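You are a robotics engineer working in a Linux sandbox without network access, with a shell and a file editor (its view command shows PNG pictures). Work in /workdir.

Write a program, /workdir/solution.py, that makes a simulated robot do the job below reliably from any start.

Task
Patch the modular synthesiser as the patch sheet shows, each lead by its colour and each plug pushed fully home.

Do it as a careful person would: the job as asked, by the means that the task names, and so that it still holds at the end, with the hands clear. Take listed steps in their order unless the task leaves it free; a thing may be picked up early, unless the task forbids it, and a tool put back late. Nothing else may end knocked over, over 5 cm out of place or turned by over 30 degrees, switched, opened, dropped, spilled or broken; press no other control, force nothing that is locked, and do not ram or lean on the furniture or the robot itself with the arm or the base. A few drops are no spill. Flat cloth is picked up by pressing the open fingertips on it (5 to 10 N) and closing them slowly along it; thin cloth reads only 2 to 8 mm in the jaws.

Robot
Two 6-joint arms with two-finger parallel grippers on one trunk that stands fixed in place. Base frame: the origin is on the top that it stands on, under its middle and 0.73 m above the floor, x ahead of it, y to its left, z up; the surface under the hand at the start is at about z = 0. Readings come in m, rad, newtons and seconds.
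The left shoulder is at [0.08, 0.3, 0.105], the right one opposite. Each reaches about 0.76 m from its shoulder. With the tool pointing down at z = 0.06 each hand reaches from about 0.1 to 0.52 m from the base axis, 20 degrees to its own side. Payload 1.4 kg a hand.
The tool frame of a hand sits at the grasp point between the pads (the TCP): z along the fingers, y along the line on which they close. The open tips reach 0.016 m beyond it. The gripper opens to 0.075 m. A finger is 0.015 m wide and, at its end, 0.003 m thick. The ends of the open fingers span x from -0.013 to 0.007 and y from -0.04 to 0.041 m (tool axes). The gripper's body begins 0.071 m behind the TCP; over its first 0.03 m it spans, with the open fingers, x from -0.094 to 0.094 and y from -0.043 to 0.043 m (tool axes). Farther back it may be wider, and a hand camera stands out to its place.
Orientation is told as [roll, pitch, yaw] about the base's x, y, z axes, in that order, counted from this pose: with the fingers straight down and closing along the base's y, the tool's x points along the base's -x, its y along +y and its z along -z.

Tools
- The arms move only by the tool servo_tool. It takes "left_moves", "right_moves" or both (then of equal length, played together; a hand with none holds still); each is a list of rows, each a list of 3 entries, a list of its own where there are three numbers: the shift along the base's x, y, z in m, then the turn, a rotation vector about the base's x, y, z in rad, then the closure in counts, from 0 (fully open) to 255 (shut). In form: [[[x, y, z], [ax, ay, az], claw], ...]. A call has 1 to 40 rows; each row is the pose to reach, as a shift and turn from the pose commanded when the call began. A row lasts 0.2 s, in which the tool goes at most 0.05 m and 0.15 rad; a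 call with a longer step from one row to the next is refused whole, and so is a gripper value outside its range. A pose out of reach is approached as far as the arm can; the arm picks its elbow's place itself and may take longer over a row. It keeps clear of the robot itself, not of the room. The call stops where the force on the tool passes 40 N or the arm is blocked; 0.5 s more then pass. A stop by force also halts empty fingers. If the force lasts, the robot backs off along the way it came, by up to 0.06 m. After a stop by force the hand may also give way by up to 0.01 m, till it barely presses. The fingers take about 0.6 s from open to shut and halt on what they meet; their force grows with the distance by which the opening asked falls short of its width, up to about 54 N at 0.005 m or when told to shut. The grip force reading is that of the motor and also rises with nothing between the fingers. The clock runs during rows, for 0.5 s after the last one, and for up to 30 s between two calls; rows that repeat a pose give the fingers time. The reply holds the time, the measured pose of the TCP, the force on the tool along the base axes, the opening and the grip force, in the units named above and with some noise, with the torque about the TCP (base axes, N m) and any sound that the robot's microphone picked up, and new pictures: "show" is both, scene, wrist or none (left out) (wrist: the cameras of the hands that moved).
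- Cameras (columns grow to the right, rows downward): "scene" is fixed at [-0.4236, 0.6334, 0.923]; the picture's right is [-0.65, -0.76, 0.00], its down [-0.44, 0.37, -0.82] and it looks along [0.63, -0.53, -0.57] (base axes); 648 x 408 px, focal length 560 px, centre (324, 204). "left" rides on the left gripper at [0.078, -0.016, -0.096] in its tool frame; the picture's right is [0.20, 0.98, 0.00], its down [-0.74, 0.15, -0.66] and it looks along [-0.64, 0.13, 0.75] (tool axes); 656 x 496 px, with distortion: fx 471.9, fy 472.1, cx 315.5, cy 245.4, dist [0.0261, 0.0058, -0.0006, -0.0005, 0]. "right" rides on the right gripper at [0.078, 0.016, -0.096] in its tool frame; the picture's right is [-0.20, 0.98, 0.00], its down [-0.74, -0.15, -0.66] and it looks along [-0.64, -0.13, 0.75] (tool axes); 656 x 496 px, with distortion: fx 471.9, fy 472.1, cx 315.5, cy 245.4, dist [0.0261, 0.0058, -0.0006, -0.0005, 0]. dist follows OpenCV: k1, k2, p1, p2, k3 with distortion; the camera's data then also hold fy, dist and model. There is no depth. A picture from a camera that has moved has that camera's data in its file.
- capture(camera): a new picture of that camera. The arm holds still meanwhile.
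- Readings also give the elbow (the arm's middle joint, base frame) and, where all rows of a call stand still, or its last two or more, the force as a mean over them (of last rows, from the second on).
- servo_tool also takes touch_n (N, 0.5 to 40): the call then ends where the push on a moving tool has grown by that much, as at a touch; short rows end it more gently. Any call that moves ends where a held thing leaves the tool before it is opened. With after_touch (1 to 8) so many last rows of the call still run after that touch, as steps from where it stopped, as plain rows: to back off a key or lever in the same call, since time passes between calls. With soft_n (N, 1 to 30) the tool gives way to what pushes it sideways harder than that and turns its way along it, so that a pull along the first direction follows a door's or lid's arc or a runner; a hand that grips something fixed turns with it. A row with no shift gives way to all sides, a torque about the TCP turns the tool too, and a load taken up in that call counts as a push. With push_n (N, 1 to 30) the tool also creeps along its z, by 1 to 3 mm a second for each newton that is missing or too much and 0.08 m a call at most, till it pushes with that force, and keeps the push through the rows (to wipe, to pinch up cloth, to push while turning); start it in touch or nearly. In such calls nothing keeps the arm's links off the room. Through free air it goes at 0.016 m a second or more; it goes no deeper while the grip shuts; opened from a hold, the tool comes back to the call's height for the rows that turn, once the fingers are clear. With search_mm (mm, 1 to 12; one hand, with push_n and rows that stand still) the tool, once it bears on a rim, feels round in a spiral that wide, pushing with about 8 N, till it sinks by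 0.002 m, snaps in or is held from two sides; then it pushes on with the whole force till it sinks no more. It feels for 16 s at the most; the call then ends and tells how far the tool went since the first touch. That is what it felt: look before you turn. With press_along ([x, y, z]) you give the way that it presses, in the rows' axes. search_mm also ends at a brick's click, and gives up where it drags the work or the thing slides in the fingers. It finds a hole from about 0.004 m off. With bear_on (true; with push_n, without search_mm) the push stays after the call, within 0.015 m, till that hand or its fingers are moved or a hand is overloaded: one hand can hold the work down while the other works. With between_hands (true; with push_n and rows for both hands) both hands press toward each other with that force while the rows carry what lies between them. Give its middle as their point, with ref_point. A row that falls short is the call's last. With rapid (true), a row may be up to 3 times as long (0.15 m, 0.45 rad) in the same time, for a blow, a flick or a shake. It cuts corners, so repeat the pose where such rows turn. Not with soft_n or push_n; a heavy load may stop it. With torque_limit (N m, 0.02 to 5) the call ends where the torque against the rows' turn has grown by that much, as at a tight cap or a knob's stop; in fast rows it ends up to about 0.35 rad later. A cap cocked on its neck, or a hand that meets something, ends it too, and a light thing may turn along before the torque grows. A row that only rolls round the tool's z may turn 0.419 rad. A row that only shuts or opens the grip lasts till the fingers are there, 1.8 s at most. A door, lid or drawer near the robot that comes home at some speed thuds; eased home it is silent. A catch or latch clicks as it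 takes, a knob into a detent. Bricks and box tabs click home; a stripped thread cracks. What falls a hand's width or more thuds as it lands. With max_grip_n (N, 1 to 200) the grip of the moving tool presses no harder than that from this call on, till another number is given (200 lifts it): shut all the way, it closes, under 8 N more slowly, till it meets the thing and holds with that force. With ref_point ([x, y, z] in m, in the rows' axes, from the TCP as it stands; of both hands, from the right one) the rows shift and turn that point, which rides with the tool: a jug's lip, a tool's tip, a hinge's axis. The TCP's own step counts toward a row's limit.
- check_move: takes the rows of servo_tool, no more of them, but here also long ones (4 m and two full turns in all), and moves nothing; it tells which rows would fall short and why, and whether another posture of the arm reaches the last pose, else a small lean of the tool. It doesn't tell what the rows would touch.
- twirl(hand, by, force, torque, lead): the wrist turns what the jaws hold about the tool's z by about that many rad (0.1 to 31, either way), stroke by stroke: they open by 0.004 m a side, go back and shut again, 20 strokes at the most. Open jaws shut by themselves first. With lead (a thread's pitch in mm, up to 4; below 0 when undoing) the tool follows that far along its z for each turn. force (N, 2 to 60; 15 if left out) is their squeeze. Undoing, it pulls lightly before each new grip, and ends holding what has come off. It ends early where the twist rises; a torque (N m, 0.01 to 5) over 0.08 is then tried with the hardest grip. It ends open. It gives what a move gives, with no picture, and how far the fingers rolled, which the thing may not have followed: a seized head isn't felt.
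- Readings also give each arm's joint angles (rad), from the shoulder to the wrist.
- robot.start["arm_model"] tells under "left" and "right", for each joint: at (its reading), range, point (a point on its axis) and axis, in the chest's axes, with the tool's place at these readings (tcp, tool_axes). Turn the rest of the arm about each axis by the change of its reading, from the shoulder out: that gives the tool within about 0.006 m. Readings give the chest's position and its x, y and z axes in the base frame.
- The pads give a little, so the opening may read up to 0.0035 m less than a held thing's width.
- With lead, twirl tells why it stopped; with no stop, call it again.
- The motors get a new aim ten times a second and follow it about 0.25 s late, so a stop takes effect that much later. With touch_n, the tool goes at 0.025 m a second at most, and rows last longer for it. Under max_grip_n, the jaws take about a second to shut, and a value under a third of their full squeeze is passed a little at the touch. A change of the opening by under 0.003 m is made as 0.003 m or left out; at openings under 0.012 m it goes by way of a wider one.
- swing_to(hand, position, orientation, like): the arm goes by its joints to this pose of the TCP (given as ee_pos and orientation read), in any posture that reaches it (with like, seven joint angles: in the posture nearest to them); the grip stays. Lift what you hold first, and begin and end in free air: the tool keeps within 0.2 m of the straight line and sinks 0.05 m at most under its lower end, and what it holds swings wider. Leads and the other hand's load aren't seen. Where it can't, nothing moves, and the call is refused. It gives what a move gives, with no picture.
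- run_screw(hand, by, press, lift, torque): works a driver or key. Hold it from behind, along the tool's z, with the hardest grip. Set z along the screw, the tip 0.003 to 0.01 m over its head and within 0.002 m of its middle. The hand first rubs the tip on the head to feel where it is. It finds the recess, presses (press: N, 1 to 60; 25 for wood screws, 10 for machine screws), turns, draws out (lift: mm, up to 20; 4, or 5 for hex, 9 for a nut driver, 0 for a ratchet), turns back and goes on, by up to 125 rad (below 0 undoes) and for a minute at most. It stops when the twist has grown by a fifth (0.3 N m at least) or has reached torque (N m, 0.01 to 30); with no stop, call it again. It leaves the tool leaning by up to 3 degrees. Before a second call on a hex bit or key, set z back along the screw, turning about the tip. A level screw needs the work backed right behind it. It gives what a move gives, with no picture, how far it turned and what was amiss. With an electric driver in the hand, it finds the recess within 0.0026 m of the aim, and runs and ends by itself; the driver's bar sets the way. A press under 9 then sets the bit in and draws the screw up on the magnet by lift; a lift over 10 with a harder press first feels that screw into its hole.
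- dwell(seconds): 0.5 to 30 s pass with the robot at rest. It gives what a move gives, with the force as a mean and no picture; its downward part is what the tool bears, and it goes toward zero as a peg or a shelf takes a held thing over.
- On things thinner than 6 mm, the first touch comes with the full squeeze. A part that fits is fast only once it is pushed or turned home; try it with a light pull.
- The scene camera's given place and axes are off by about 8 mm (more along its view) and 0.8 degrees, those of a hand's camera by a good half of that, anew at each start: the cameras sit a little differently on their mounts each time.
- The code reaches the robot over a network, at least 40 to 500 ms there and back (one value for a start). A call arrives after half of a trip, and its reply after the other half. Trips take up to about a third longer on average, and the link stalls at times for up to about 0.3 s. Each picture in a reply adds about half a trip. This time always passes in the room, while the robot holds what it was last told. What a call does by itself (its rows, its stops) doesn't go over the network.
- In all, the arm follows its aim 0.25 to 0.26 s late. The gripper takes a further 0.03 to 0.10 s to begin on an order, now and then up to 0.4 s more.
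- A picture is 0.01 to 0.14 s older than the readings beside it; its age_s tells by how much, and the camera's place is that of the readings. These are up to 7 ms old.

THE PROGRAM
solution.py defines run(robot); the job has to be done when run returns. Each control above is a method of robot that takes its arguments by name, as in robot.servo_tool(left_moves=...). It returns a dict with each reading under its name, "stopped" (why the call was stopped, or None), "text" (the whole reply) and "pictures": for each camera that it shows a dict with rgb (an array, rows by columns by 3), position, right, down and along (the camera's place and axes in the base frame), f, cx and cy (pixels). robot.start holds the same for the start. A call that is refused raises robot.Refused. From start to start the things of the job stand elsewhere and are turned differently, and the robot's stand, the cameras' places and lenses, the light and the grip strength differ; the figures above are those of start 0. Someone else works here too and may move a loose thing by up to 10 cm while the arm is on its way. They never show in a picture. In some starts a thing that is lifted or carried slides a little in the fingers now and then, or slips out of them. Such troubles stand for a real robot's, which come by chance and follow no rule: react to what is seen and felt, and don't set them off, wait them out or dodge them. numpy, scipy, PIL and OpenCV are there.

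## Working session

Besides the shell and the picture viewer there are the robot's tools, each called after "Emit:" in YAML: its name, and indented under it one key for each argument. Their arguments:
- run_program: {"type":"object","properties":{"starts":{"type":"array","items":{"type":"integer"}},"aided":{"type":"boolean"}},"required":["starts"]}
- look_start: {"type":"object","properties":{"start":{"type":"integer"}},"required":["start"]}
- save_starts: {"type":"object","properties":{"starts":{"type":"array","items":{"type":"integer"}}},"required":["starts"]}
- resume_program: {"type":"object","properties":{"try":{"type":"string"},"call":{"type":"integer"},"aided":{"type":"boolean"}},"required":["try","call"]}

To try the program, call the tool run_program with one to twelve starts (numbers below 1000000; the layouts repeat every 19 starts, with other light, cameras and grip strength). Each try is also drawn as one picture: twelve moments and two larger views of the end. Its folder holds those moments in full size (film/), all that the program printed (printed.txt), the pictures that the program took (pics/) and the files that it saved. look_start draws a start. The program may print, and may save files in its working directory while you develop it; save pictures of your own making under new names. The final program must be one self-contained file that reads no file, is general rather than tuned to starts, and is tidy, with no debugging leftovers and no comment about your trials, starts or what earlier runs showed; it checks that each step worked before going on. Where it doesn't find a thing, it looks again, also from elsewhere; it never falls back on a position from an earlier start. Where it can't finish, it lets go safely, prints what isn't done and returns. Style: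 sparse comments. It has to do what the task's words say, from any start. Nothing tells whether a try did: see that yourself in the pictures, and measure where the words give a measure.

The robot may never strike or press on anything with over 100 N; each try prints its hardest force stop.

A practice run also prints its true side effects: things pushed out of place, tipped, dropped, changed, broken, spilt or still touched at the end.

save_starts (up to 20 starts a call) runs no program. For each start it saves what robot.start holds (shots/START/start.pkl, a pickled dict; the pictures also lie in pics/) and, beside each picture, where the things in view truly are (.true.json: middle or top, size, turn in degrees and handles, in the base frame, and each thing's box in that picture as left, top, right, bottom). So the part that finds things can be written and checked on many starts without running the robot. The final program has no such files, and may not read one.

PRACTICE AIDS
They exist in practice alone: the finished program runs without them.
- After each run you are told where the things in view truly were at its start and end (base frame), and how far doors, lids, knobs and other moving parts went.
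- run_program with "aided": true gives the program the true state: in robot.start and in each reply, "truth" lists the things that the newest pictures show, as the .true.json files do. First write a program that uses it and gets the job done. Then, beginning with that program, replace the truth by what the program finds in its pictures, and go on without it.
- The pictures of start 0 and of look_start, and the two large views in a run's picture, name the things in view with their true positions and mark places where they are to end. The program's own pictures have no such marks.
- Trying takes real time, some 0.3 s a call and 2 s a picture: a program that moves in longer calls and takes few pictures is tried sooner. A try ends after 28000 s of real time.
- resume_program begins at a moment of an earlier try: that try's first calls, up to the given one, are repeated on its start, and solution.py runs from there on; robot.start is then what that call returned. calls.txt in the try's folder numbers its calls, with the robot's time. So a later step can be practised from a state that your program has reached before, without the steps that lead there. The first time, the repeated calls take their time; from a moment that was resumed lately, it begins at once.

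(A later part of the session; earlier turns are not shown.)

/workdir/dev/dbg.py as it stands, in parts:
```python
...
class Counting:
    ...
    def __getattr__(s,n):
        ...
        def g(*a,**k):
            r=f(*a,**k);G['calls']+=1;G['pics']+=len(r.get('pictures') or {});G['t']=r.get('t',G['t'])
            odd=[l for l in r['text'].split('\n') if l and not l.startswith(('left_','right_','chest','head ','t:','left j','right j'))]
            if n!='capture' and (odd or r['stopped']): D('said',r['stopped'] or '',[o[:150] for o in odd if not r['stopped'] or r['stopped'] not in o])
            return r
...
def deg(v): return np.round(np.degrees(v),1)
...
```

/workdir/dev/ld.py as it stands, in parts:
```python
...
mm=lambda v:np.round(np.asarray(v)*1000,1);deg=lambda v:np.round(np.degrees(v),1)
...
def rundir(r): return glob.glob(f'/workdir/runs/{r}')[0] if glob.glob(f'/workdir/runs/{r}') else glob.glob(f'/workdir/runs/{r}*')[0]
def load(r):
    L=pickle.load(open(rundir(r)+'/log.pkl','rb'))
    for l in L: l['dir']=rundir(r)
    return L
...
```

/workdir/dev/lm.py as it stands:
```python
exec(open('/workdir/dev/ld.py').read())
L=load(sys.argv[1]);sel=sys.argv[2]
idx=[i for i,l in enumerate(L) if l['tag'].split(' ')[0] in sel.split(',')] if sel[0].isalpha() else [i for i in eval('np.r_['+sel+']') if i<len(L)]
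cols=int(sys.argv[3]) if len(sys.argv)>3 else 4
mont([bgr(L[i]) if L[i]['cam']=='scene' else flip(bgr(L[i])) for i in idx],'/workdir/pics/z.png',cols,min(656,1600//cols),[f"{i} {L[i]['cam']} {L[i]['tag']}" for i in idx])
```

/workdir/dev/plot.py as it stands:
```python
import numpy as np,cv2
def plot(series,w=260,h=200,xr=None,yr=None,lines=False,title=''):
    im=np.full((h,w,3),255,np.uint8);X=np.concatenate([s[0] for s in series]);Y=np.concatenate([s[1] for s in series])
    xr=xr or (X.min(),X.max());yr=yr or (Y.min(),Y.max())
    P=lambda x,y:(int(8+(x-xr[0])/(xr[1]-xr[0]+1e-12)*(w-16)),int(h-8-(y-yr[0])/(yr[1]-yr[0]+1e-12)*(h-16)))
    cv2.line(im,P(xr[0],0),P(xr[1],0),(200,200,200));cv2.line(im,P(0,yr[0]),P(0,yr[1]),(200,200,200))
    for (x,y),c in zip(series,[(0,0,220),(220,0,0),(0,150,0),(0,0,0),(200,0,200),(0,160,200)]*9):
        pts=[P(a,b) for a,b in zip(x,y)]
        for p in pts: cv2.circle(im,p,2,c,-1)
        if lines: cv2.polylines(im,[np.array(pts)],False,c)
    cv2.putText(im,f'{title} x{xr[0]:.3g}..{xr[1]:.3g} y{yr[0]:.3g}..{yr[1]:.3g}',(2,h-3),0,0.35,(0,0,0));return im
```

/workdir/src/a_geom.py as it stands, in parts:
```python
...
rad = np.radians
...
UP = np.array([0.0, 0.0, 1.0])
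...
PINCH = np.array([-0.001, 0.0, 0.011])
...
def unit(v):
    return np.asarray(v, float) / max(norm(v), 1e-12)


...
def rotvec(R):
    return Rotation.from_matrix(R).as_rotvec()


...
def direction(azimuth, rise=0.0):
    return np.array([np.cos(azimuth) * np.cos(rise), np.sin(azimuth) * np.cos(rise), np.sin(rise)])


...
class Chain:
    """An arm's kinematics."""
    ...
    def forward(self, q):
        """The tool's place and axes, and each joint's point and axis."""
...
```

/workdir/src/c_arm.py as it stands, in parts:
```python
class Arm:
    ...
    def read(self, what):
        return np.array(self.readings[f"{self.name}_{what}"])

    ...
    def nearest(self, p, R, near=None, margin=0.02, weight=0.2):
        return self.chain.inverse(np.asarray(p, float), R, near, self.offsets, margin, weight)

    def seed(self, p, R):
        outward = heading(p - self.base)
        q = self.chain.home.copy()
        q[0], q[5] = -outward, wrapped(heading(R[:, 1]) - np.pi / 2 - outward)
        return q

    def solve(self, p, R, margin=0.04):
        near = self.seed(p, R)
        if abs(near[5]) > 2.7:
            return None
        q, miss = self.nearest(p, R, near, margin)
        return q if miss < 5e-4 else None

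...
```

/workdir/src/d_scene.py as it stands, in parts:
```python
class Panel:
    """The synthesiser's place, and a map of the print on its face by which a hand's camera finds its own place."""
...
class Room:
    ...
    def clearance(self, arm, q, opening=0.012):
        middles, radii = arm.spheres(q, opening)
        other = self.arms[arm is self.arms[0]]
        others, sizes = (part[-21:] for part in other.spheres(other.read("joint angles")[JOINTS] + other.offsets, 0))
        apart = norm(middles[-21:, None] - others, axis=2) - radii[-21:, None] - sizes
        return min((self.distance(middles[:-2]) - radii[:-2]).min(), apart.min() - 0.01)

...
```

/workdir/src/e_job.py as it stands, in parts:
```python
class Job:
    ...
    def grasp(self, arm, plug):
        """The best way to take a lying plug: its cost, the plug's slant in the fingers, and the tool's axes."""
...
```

```bash
cd /workdir; cat > dev/n.sh <<'E'
sed 's/np.float64//g;s/array//g' /workdir/runs/$1*/notes.txt | tr -d '(),' | tr -s ' ' | sed 's/\[ /[/g;s/ \]/]/g' | cut -c1-${W:-170}
E
sh dev/n.sh 018 | tail -n +136 | grep -v "true\|^ \[\| find \|CHECK" | cut -c1-140 | head -130; python3 dev/lm.py 018 21:28,32,42:49,63:67 5
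```

```text
[77 c175 t299] hover green cost 0 30 [0.25 0. -0.97] [228.1 325.9 3.7] [3.3 12.9 -3.5] -134.4 -21.0
[78 c177 t305] hover green cost 0 45 [0.41 -0. -0.91] [226.5 325.7 7.9] [-1.6 -0.2 4.1] -138.6 6.0
[79 c179 t308] hover green cost 0 62 [0.56 0. -0.83] None
[91 c203 t354] hover green cost 7 120 [-0.29 0. -0.96] None
[95 c211 t367] hover green cost 0 62 [0.44 0. -0.9] None
[97 c216 t380] hover blue cost 3 90 [0.13 0.34 -0.93] [531.3 -301.8 -3.1] [-3. -3.2 -2.8] 90.5 -1.6
[99 c220 t399] hover blue cost 3 90 [0.05 0.34 -0.94] [489.3 -302.4 -1.8] [-1.9 -1.9 -1.1] 90.5 -1.4
[99 c224 t407] gripped p=[486.9 -302.1 11.9] z=[0.36 0.06 -0.93] F=[-2.2 -1.5 6.2] open=0.0118 gf=2.5
[99 c224 t407] pinch-plug [1.5 -0.1 3.3]
[100 c226 t408] hold [0.7 -0.6 16.1] [85.2 -0.5]
[101 c228 t414] wipe 0.0 0.08726646259971647 85.2 26
[102 c230 t418] found [-2.7 -1.8 -5.3]
[102 c232 t425] said stopped in row 16 right hand: the held thing left the tool; the commanded pose is now the measured one []
[102 c232 t425] wiped p=[301.7 -149.3 51.7] z=[-0. -0.04 -1.] F=[1.2 -2.8 0.2] open=0.0 gf=3.3
[104 c235 t427] hold False
[106 c239 t438] hover blue cost 1.69 45 [0.55 0.17 -0.82] [293.8 -172.4 12.9] [2.2 -0.4 -1.4] 58.7 -9.4
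[106 c240 t441] said stopped in row 6 right hand: the force on the tool passed its limit at 53 N the readings are from after the stop; the c
[106 c241 t444] said ['stops so far: 1 the hardest at 53 N']
[106 c242 t445] said ['stops so far: 1 the hardest at 53 N']
[106 c243 t446] said ['stops so far: 1 the hardest at 53 N']
[106 c244 t448] said ['stops so far: 1 the hardest at 53 N']
[106 c245 t454] said ['stops so far: 1 the hardest at 53 N']
[106 c246 t455] said ['stops so far: 1 the hardest at 53 N']
[106 c246 t455] gripped p=[295.4 -178.2 24.3] z=[0.2 0.49 -0.85] F=[-2.5 -1.3 2.5] open=0.0243 gf=2.3
[106 c246 t455] pinch-plug [3.1 0.3 2.3]
[106 c247 t456] said ['stops so far: 1 the hardest at 53 N']
[106 c248 t458] said ['stops so far: 1 the hardest at 53 N']
[106 c249 t463] said ['stops so far: 1 the hardest at 53 N']
[107 c251 t468] said ['stops so far: 1 the hardest at 53 N']
[108 c252 t468] hover blue cost 2.44 45 [0.58 0.34 -0.74] [305.2 -166.8 12.8] [-2. -0.2 1.1] 56.4 -7.7
[108 c253 t470] said ['stops so far: 1 the hardest at 53 N']
[108 c254 t472] said ['stops so far: 1 the hardest at 53 N']
[108 c255 t473] said ['stops so far: 1 the hardest at 53 N']
[108 c256 t475] said ['stops so far: 1 the hardest at 53 N']
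[108 c257 t476] said ['stops so far: 1 the hardest at 53 N']
[108 c257 t476] gripped p=[304.3 -170.9 27.9] z=[0.35 0.61 -0.71] F=[-3.8 -5.5 8.1] open=0.0186 gf=4.1
[108 c257 t476] pinch-plug [3.1 1.8 6.6]
[108 c258 t478] said ['stops so far: 1 the hardest at 53 N']
[108 c259 t480] said ['stops so far: 1 the hardest at 53 N']
[108 c260 t485] said ['stops so far: 1 the hardest at 53 N']
[109 c262 t488] said ['stops so far: 1 the hardest at 53 N']
[110 c263 t488] hover blue cost 6.5 -75 [-0.18 0. -0.98] [314.5 -175.5 10.7] [0.7 -0.4 -0.6] 57.5 -2.6
[110 c264 t490] said ['stops so far: 1 the hardest at 53 N']
[110 c265 t491] said ['stops so far: 1 the hardest at 53 N']
[110 c266 t493] said ['stops so far: 1 the hardest at 53 N']
[110 c267 t495] said ['stops so far: 1 the hardest at 53 N']
[110 c268 t497] said ['stops so far: 1 the hardest at 53 N']
[110 c268 t497] gripped p=[314. -180.7 21.1] z=[0.12 0.14 -0.98] F=[-2.2 -0.8 2.4] open=0.011 gf=18.4
[110 c268 t497] pinch-plug [1.4 -2.9 -0.2]
[110 c269 t498] said ['stops so far: 1 the hardest at 53 N']
[110 c269 t498] hold False
[110 c270 t504] said ['stops so far: 1 the hardest at 53 N']
[111 c272 t507] said ['stops so far: 1 the hardest at 53 N']
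[111 c273 t509] said ['stops so far: 1 the hardest at 53 N']
[111 c273 t509] laid 0.25 100
[111 c274 t510] said ['stops so far: 1 the hardest at 53 N']
[111 c275 t513] said ['stops so far: 1 the hardest at 53 N']
[111 c276 t516] said ['stops so far: 1 the hardest at 53 N']
[111 c277 t519] said ['stops so far: 1 the hardest at 53 N']
[112 c279 t523] said ['stops so far: 1 the hardest at 53 N']
[113 c280 t523] hover red cost 0.25 62 [0.45 -0.17 -0.88] [509.9 306.4 5.2] [-1.2 1.4 1.3] -111.1 -11.5
[113 c281 t525] said ['stops so far: 1 the hardest at 53 N']
[114 c282 t525] hover red cost 0.25 62 [0.28 -0.17 -0.95] [509.5 304.4 4.9] [-0.4 -2. -0.3] -111.7 3.0
[114 c283 t527] said ['stops so far: 1 the hardest at 53 N']
[115 c284 t527] hover red cost 0.55 70 [0.39 -0.17 -0.91] [507.5 305.8 5.8] [-2. 1.3 0.9] -111.4 7.0
[115 c285 t530] said ['stops so far: 1 the hardest at 53 N']
[115 c286 t531] said ['stops so far: 1 the hardest at 53 N']
[115 c287 t532] said ['stops so far: 1 the hardest at 53 N']
[115 c288 t533] said ['stops so far: 1 the hardest at 53 N']
[115 c289 t535] said ['stops so far: 1 the hardest at 53 N']
[115 c290 t536] said ['stops so far: 1 the hardest at 53 N']
[115 c290 t536] gripped p=[511. 309.8 19.9] z=[0. -0.44 -0.9] F=[2.4 0.9 0.5] open=0.0118 gf=3.6
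[115 c290 t536] pinch-plug [3.9 0. 3.9]
[115 c291 t538] said ['stops so far: 1 the hardest at 53 N']
[116 c292 t538] hold [0.2 0.5 16.2] [72.8 -1.4]
[116 c293 t544] said ['stops so far: 1 the hardest at 53 N']
[117 c294 t544] wipe 0.0 0.08726646259971647 72.8 26
[117 c295 t548] said ['stops so far: 1 the hardest at 53 N']
[118 c296 t548] found None
[118 c296 t548] hold False
[118 c297 t556] said ['stops so far: 1 the hardest at 53 N']
[118 c298 t558] said ['stops so far: 1 the hardest at 53 N']
[118 c298 t558] laid 0.28 60
[118 c299 t559] said ['stops so far: 1 the hardest at 53 N']
[118 c300 t561] said ['stops so far: 1 the hardest at 53 N']
[118 c301 t566] said ['stops so far: 1 the hardest at 53 N']
[119 c303 t568] said ['stops so far: 1 the hardest at 53 N']
[120 c304 t568] hover red cost 0 62 [0.58 -0. -0.81] [236.4 302.3 5.9] [-3.4 0.7 0.2] 177.2 -5.2
[120 c305 t570] said ['stops so far: 1 the hardest at 53 N']
[121 c306 t570] hover red cost 0 62 [0.39 0. -0.92] [237.2 302.3 6.6] [0.7 0.1 0.8] 178.3 8.8
[121 c307 t572] said ['stops so far: 1 the hardest at 53 N']
[122 c308 t572] hover red cost 0 62 [0.6 0. -0.8] [236.3 302.4 6.] [-0.9 0.1 -0.7] 177.1 -5.3
[122 c309 t574] said ['stops so far: 1 the hardest at 53 N']
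[123 c310 t574] hover red cost 0 62 [0.39 0. -0.92] [237.3 301.5 6.2] [1. -0.9 0.3] 178.1 9.3
[123 c311 t576] said ['stops so far: 1 the hardest at 53 N']
[124 c313 t579] said ['stops so far: 1 the hardest at 53 N']
[125 c314 t579] hover red cost 0 62 [0.55 0. -0.83] [236.2 301.4 6.9] [-5.6 -0.7 3.5] 177.6 2.8
[125 c315 t581] said ['stops so far: 1 the hardest at 53 N']
[125 c316 t582] said ['stops so far: 1 the hardest at 53 N']
[125 c317 t584] said ['stops so far: 1 the hardest at 53 N']
[125 c318 t590] said ['stops so far: 1 the hardest at 53 N']
[125 c319 t591] said ['stops so far: 1 the hardest at 53 N']
[125 c319 t591] gripped p=[239.5 302.7 18.] z=[-0.58 0.03 -0.82] F=[1. 1.2 5.] open=0.0232 gf=5.5
[125 c319 t591] pinch-plug [-2.3 1.6 1.6]
[125 c320 t592] said ['stops so far: 1 the hardest at 53 N']
[125 c321 t594] said ['stops so far: 1 the hardest at 53 N']
[125 c322 t596] said ['stops so far: 1 the hardest at 53 N']
[126 c324 t598] said ['stops so far: 1 the hardest at 53 N']
[127 c325 t598] hover red cost 0 62 [0.55 0. -0.84] [233.4 300.5 6.6] [-5.6 0.7 2.4] 179.2 2.5
[127 c326 t600] said ['stops so far: 1 the hardest at 53 N']
[127 c327 t601] said ['stops so far: 1 the hardest at 53 N']
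[127 c328 t602] said ['stops so far: 1 the hardest at 53 N']
[127 c329 t603] said ['stops so far: 1 the hardest at 53 N']
[127 c330 t605] said ['stops so far: 1 the hardest at 53 N']
[127 c331 t611] said ['stops so far: 1 the hardest at 53 N']
[127 c332 t612] said ['stops so far: 1 the hardest at 53 N']
[127 c332 t612] gripped p=[242.1 299.9 18.] z=[-0.57 0.01 -0.82] F=[4.7 1. 4.5] open=0.0232 gf=5.3
[127 c332 t612] pinch-plug [3.3 -0.5 1.8]
[127 c333 t614] said ['stops so far: 1 the hardest at 53 N']
[127 c334 t615] said ['stops so far: 1 the hardest at 53 N']
[127 c335 t618] said ['stops so far: 1 the hardest at 53 N']
[128 c337 t620] said ['stops so far: 1 the hardest at 53 N']
[129 c338 t620] hover red cost 0 62 [0.54 0. -0.84] [231.4 297.4 6.4] [-4.8 -0.2 1.8] -179.6 2.0
[129 c339 t622] said ['stops so far: 1 the hardest at 53 N']
[129 c340 t623] said ['stops so far: 1 the hardest at 53 N']
[129 c341 t624] said ['stops so far: 1 the hardest at 53 N']
[129 c342 t625] said ['stops so far: 1 the hardest at 53 N']
[129 c343 t627] said ['stops so far: 1 the hardest at 53 N']
[129 c344 t633] said ['stops so far: 1 the hardest at 53 N']
[129 c345 t634] said ['stops so far: 1 the hardest at 53 N']
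```

View /workdir/pics/z.png

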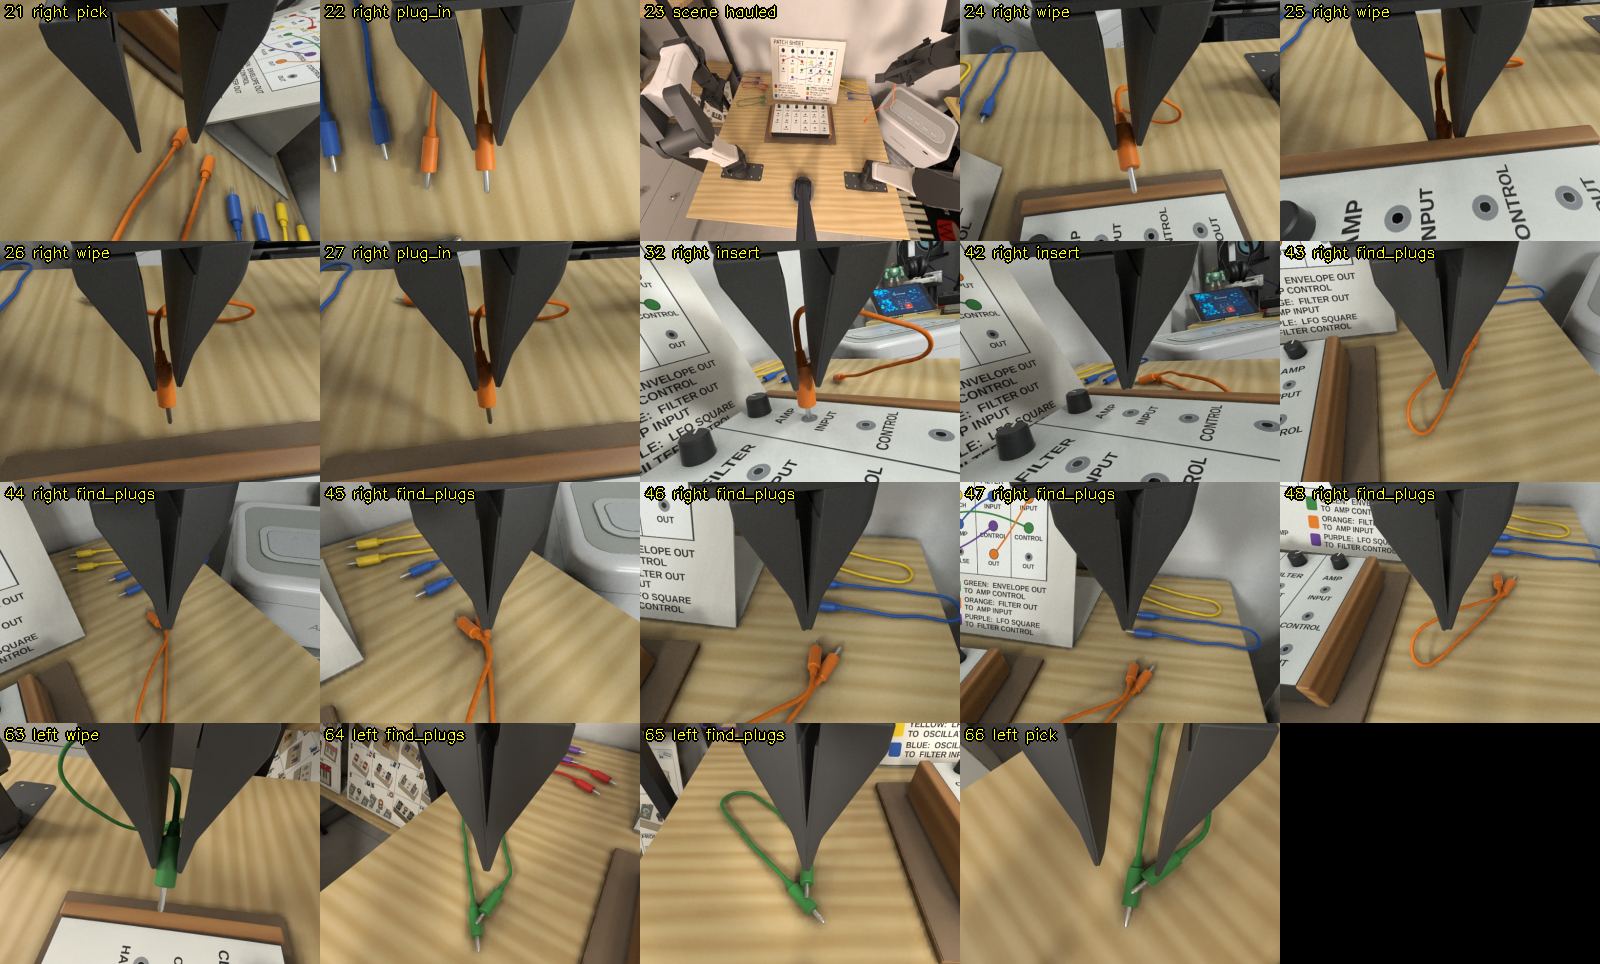

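```bash
cd /workdir; sed -i "s/'left j','right j'))\]/'left j','right j','stops so'))]/" dev/dbg.py; cat >> dev/ld.py <<'E'
def ckpt(run,call):
    class U(pickle.Unpickler):
        def find_class(s,m,n): return globals()[n] if n in('Job','Arm','Chain','Panel','Room') else super().find_class(m,n)
    j=U(open(rundir(run)+f'/ck{call}.pkl','rb')).load();j.panel.cells=Panel().cells;return j
E
cat > dev/t17.py <<'E'
exec(open('/workdir/dev/ld.py').read())
L=load('018');j=ckpt('018',45);a=j.arms[1]
print(deg(L[21]['right_joint angles']),deg(a.chain.low),deg(a.chain.high))
plug=(np.array([.4104,-.2584,.0075]),direction(rad(71.2),rad(-8.5)))
t=time.time();g=j.grasp(a,plug);print(g,time.time()-t);R=g[2];back=unit(UP-R[:,2])
print(deg(a.seed(plug[0],R)));print(deg(a.solve(plug[0]-R@PINCH,R)));q,m=a.nearest(plug[0]-R@PINCH+0.05*back,R,a.seed(plug[0],R));print(deg(q),m)
t=time.time()
for i in range(100): a.chain.forward(q)
print((time.time()-t)*10,'ms fwd');t=time.time()
for i in range(100): j.room.clearance(a,q)
print((time.time()-t)*10,'ms clear');t=time.time()
for i in range(100): rotvec(R)
print((time.time()-t)*10,'ms rotvec')
print(a.chain.points,a.chain.axes,a.chain.tcp,a.chain.tool,deg(a.chain.home))
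E
python3 dev/t17.py
```

```text
[ -12.7  -26.3    0.   152.6   13.4   67.4 -116.3] [-148.  -88.    2.  -88.    2. -118.] [173. 118. 175.  88. 178. 118.]
(0.61, np.float64(0.7853981633974483), array([[-0.0269,  0.9809,  0.1925],
       [ 0.8112, -0.0911,  0.5777],
       [ 0.5842,  0.1717, -0.7932]])) 0.037027835845947266
[  -6.8   26.3   73.6   81.6   89.6 -102.1]
[-16.8  23.9 116.2  38.6  52.5  75.7]
[ -12.5  -25.8  153.9   15.6   69.  -119.2] 0.513110473342712
0.08901119232177734 ms fwd
0.5635666847229004 ms clear
0.032007694244384766 ms rotvec
[[ 0.06   -0.2999  0.0641]
 [ 0.08   -0.2997  0.105 ]
 [ 0.1968 -0.2989  0.3418]
 [ 0.4484 -0.297   0.359 ]
 [ 0.4861 -0.2967  0.2841]
 [ 0.4457 -0.2968  0.2498]] [[ 0.      0.      1.    ]
 [-0.0074  1.      0.    ]
 [-0.0074  1.      0.    ]
 [-0.0074  1.      0.    ]
 [-0.9997 -0.0074  0.0249]
 [-0.025   0.0061 -0.9997]] [ 0.3984 -0.2959  0.1199] [[-0.9997  0.0033 -0.025 ]
 [ 0.0032  1.      0.0061]
 [ 0.025   0.0061 -0.9997]] [ 0.4 26.3 73.6 81.6 89.6  0.6]
```

```bash
cd /workdir; cat > dev/mv.py <<'E'
exec(open('/workdir/dev/ld.py').read())
M=pickle.load(open(rundir(sys.argv[1])+'/mov.pkl','rb'));L=load(sys.argv[1]);am=[l for l in L if 'arm_model' in l][0]
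C={n:Chain(am['arm_model'][n],np.array(am['chest position'])) for n in('left','right')}
for m in M:
    if m['call'] in eval('np.r_['+sys.argv[2]+']'):
        c=C[m['arm']];p=c.forward(m['q'])[0];print(m['call'],m['by'],m['by2'],m['rows'],'at',mm(p),'aim-at',mm(c.forward(m['a'])[0]-p),deg(m['a']-m['q']),m['F'])
E
python3 dev/mv.py 018 135:141,221:226,286:292 | tr -s ' '; python3 dev/lm.py 018 60,61,98,99,114,115 3
```

```text
135 bring pick 3 at [454.1 306.8 34.1] aim-at [-0.3 -3.3 -5. ] [ 0.7 0.4 0.1 -0.3 0.8 0.8] [-0.2 0.5 1.1]
136 nudge settle 1 at [453.6 305.4 33.1] aim-at [-0.6 -3.2 -3.7] [ 0.7 0.1 0.2 -0.2 0.8 0.8] [0.1 1.3 1.3]
137 nudge pick 6 at [454. 302. 16.9] aim-at [ 0.4 -5.7 -12. ] [ 1.1 1.2 0.6 -1.7 0.8 1. ] [-0.4 3.3 5.3]
138 grip pick 2 at [453. 301. 16.6] aim-at [ 1.4 -4.8 -11.7] [ 1.3 1.1 0.1 -1.5 1.8 0.9] [-2. 1.5 4.9]
139 grip pick 2 at [453. 301. 16.6] aim-at [ 1.4 -4.8 -11.7] [ 1.3 1.1 0.1 -1.5 1.8 0.9] [-3. 0.9 5.1]
140 nudge pick 5 at [448.5 313. 56.2] aim-at [1.8 0.6 5.9] [ 0.3 -1.2 -0.3 -0.1 1.1 0.4] [ 0.1 0.4 -2.2]
221 bring pick 3 at [ 483.3 -302.5 27.7] aim-at [-0.6 -0.1 -3.3] [ 0.1 0.3 0.2 -0.1 0.2 0.6] [ 3.3 -1. 2.2]
222 nudge pick 5 at [ 486.8 -302.4 14.8] aim-at [ -0.7 0.5 -14.4] [ 0.2 1.6 1.1 -2.1 0.4 0.6] [-1.7 0.2 7.4]
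223 grip pick 2 at [ 486.8 -302.1 11.8] aim-at [ -0.7 0.2 -11.3] [ 0.2 1.4 0.4 -1. 0.6 0.4] [-1.6 -0.8 6.6]
224 grip pick 2 at [ 486.9 -302.1 11.9] aim-at [ -0.8 0.2 -11.4] [ 0.2 1.4 0.5 -1.1 0.6 0.4] [-2.2 -1.5 6.2]
225 nudge pick 5 at [ 473.6 -302.6 51.8] aim-at [ 2.1 -1.3 7.8] [-0. -0.9 -0.5 0.3 0.3 -0.1] [-1. -0.1 -1.4]
286 nudge settle 1 at [506.1 312.8 24.4] aim-at [ 4.5 -4.8 8.5] [ 0.9 -1.8 0.8 -1.3 0.5 1.1] [-4.6 -1. -1.5]
287 nudge settle 1 at [506.9 311.7 25. ] aim-at [ 4.7 -4.6 8.1] [ 0.8 -1.5 0.3 -1. 0.4 1.1] [-0.6 0.2 -1.6]
288 nudge pick 3 at [510.6 311. 21. ] aim-at [ 1. -5.8 -1.8] [ 0.9 -1.1 2. -2. 0.6 1.1] [3.8 3.3 4.4]
289 grip pick 2 at [511. 309.9 20. ] aim-at [ 0.7 -4.8 -0.9] [ 0.8 -1.1 1.8 -1.7 0.8 0.9] [1.6 0.3 1.4]
290 grip pick 2 at [511. 309.8 19.9] aim-at [ 0.7 -4.7 -0.8] [ 0.8 -1.1 1.8 -1.7 0.8 0.9] [2.4 0.9 0.5]
291 nudge pick 5 at [527.2 324.6 71.1] aim-at [-11.3 -5.3 5.5] [ 0.6 0.1 -1.3 4.2 1.1 0.4] [-1.9 -1.2 -1.4]
```

View /workdir/pics/z.png

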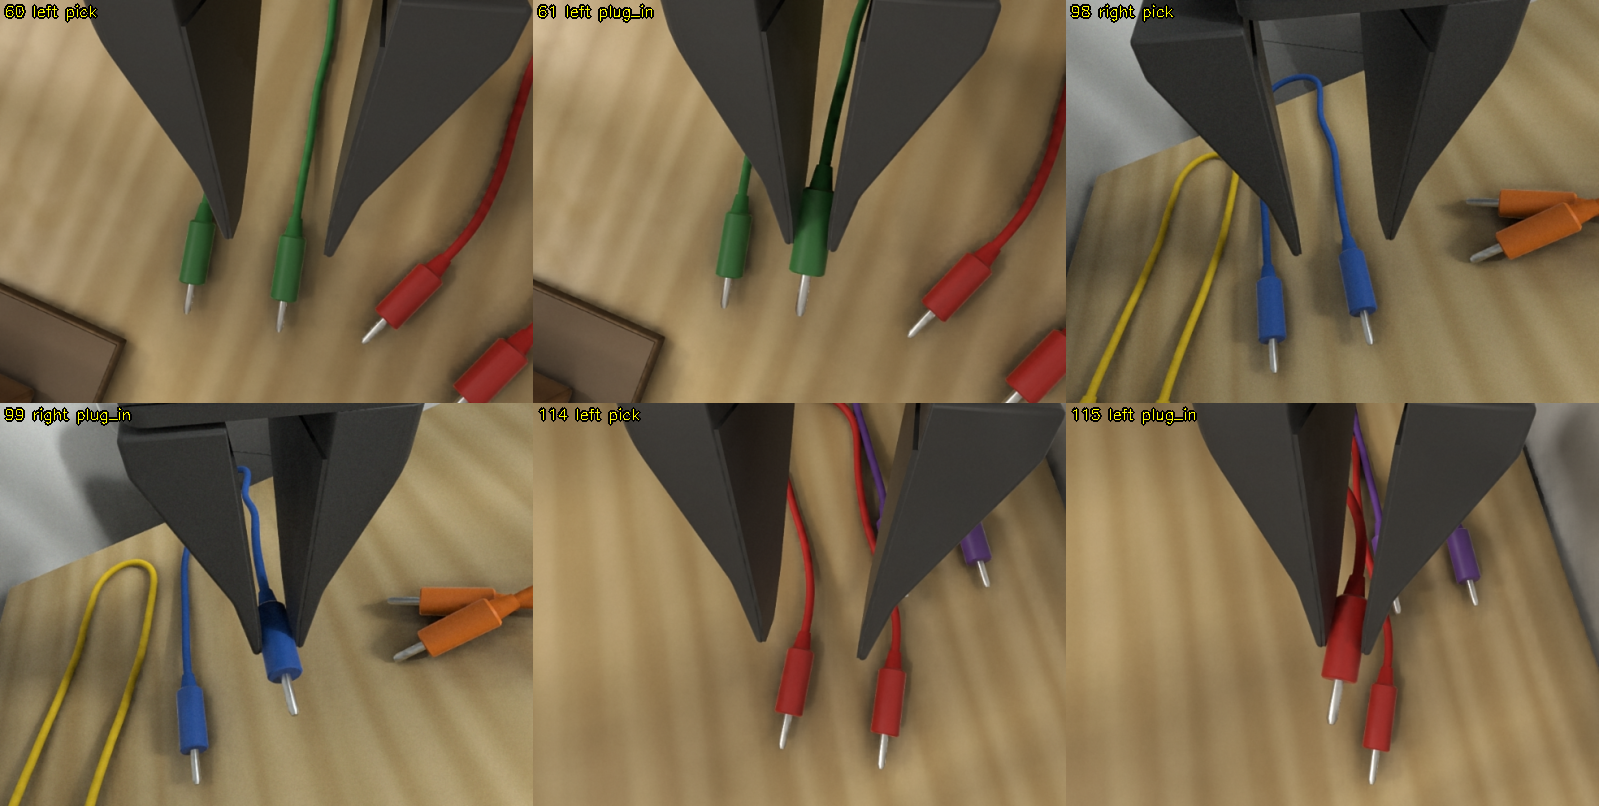

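```bash
cd /workdir; cat > dev/t18.py <<'E'
exec(open('/workdir/dev/ld.py').read())
from plot import plot
M=pickle.load(open(rundir(sys.argv[1])+'/mov.pkl','rb'));L=load(sys.argv[1]);am=[l for l in L if 'arm_model' in l][0]
rows=[]
for n in('left','right'):
    c=Chain(am['arm_model'][n],np.array(am['chest position']));m=[x for x in M if x['arm']==n and x['by'] in('travel','glance','bring')]
    t=np.array([x['call'] for x in m]);d=np.array([mm(c.forward(x['a'])[0]-c.forward(x['q'])[0]) for x in m]);r=np.array([deg(rotvec(c.forward(x['a'])[1]@c.forward(x['q'])[1].T)) for x in m]);rt=np.array([deg(rotvec(c.forward(x['q'])[1].T@c.forward(x['a'])[1])) for x in m])
    rows.append(np.hstack([plot([(t,v[:,k]) for k in range(3)],520,260,lines=True,title=n) for v in(d,r,rt)]))
cv2.imwrite('pics/z.png',np.vstack(rows))
E
python3 dev/t18.py 018
```

```text
(no output)
```

View /workdir/pics/z.png

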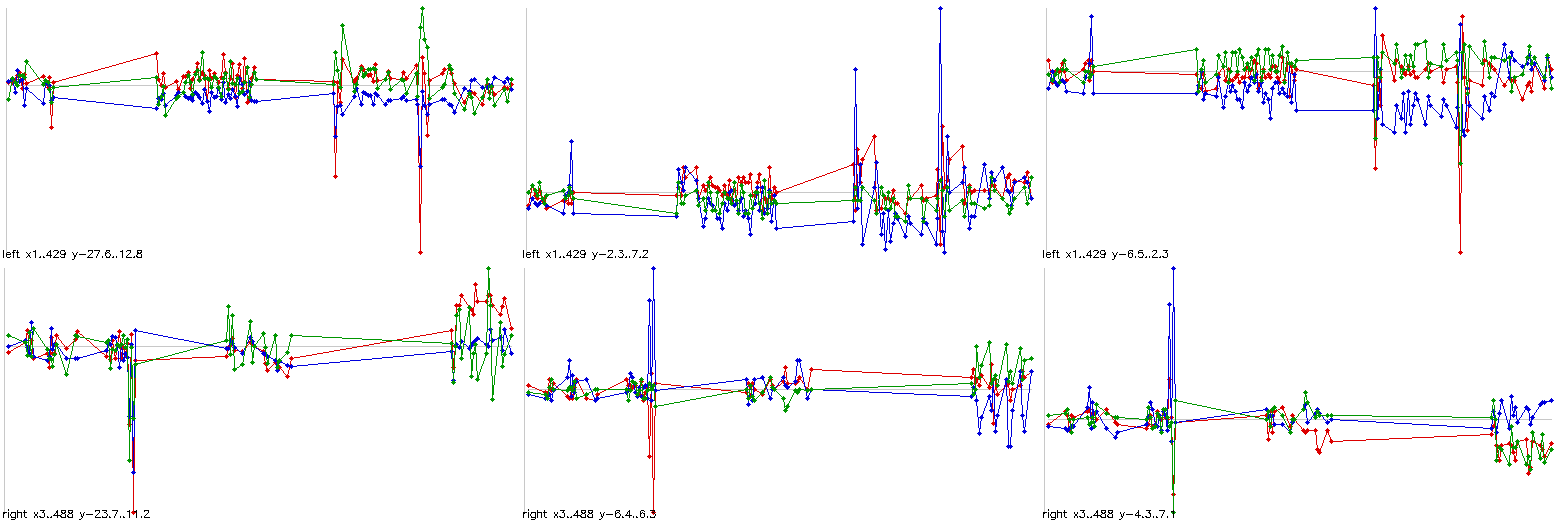

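```bash
cd /workdir; cat > dev/t19.py <<'E'
exec(open('/workdir/dev/ld.py').read())
M=pickle.load(open(rundir(sys.argv[1])+'/mov.pkl','rb'));j=ckpt(sys.argv[1],int(sys.argv[2]))
for m,n in zip(M,M[1:]):
    a=j.arms[m['arm']=='right']
    if abs(m['a']-m['q']).max()>rad(3): print(m['call'],m['arm'],m['by'],m['rows'],'aim',deg(m['a']-a.offsets).round(),'lag',deg(m['a']-m['q']).round(),'next',deg(n['a0']-n['q0']).round())
E
python3 dev/t19.py 018 45 | tr -d '.' | tr -s ' ' | head -40
```

```text
120 right travel 9 aim [38 51 15 86 89 24] lag [-0 4 -5 7 -0 -0] next [-0 4 -5 7 -0 -0]
124 right travel 6 aim [ 40 54 22 87 114 -29] lag [ 0 -0 3 7 1 -0] next [ 0 -0 3 7 1 -0]
279 left travel 10 aim [-17 63 32 87 61 49] lag [ 1 -0 -1 5 1 1] next [ 1 -0 -1 5 1 1]
291 left nudge 5 aim [-16 57 38 87 64 51] lag [ 1 0 -1 4 1 0] next [ 1 0 -1 4 1 0]
351 left travel 11 aim [-20 69 17 87 66 70] lag [ 0 -2 1 8 1 1] next [ 0 -2 1 8 1 1]
366 left nudge 5 aim [-20 65 20 81 68 71] lag [ 0 -0 0 4 2 0] next [ 0 -0 0 4 2 0]
383 left grip 2 aim [ -5 24 113 65 80 18] lag [ 1 -0 1 -3 -0 0] next [ 1 -0 1 -3 -0 0]
384 left grip 2 aim [ -5 24 113 65 80 18] lag [ 1 -0 1 -3 -0 0] next [ 1 -0 1 -3 -0 0]
447 right travel 15 aim [ -1 30 71 46 77 -16] lag [-0 1 -3 2 -1 -2] next [-0 1 -3 2 -1 -2]
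472 right nudge 6 aim [-9 50 81 2 58 77] lag [ 1 3 -1 -2 0 -0] next [ 1 3 -1 -2 0 -0]
477 right travel 19 aim [ -1 45 30 82 80 -20] lag [ 0 5 -11 6 -1 -2] next [ 0 5 -11 6 -1 -2]
```

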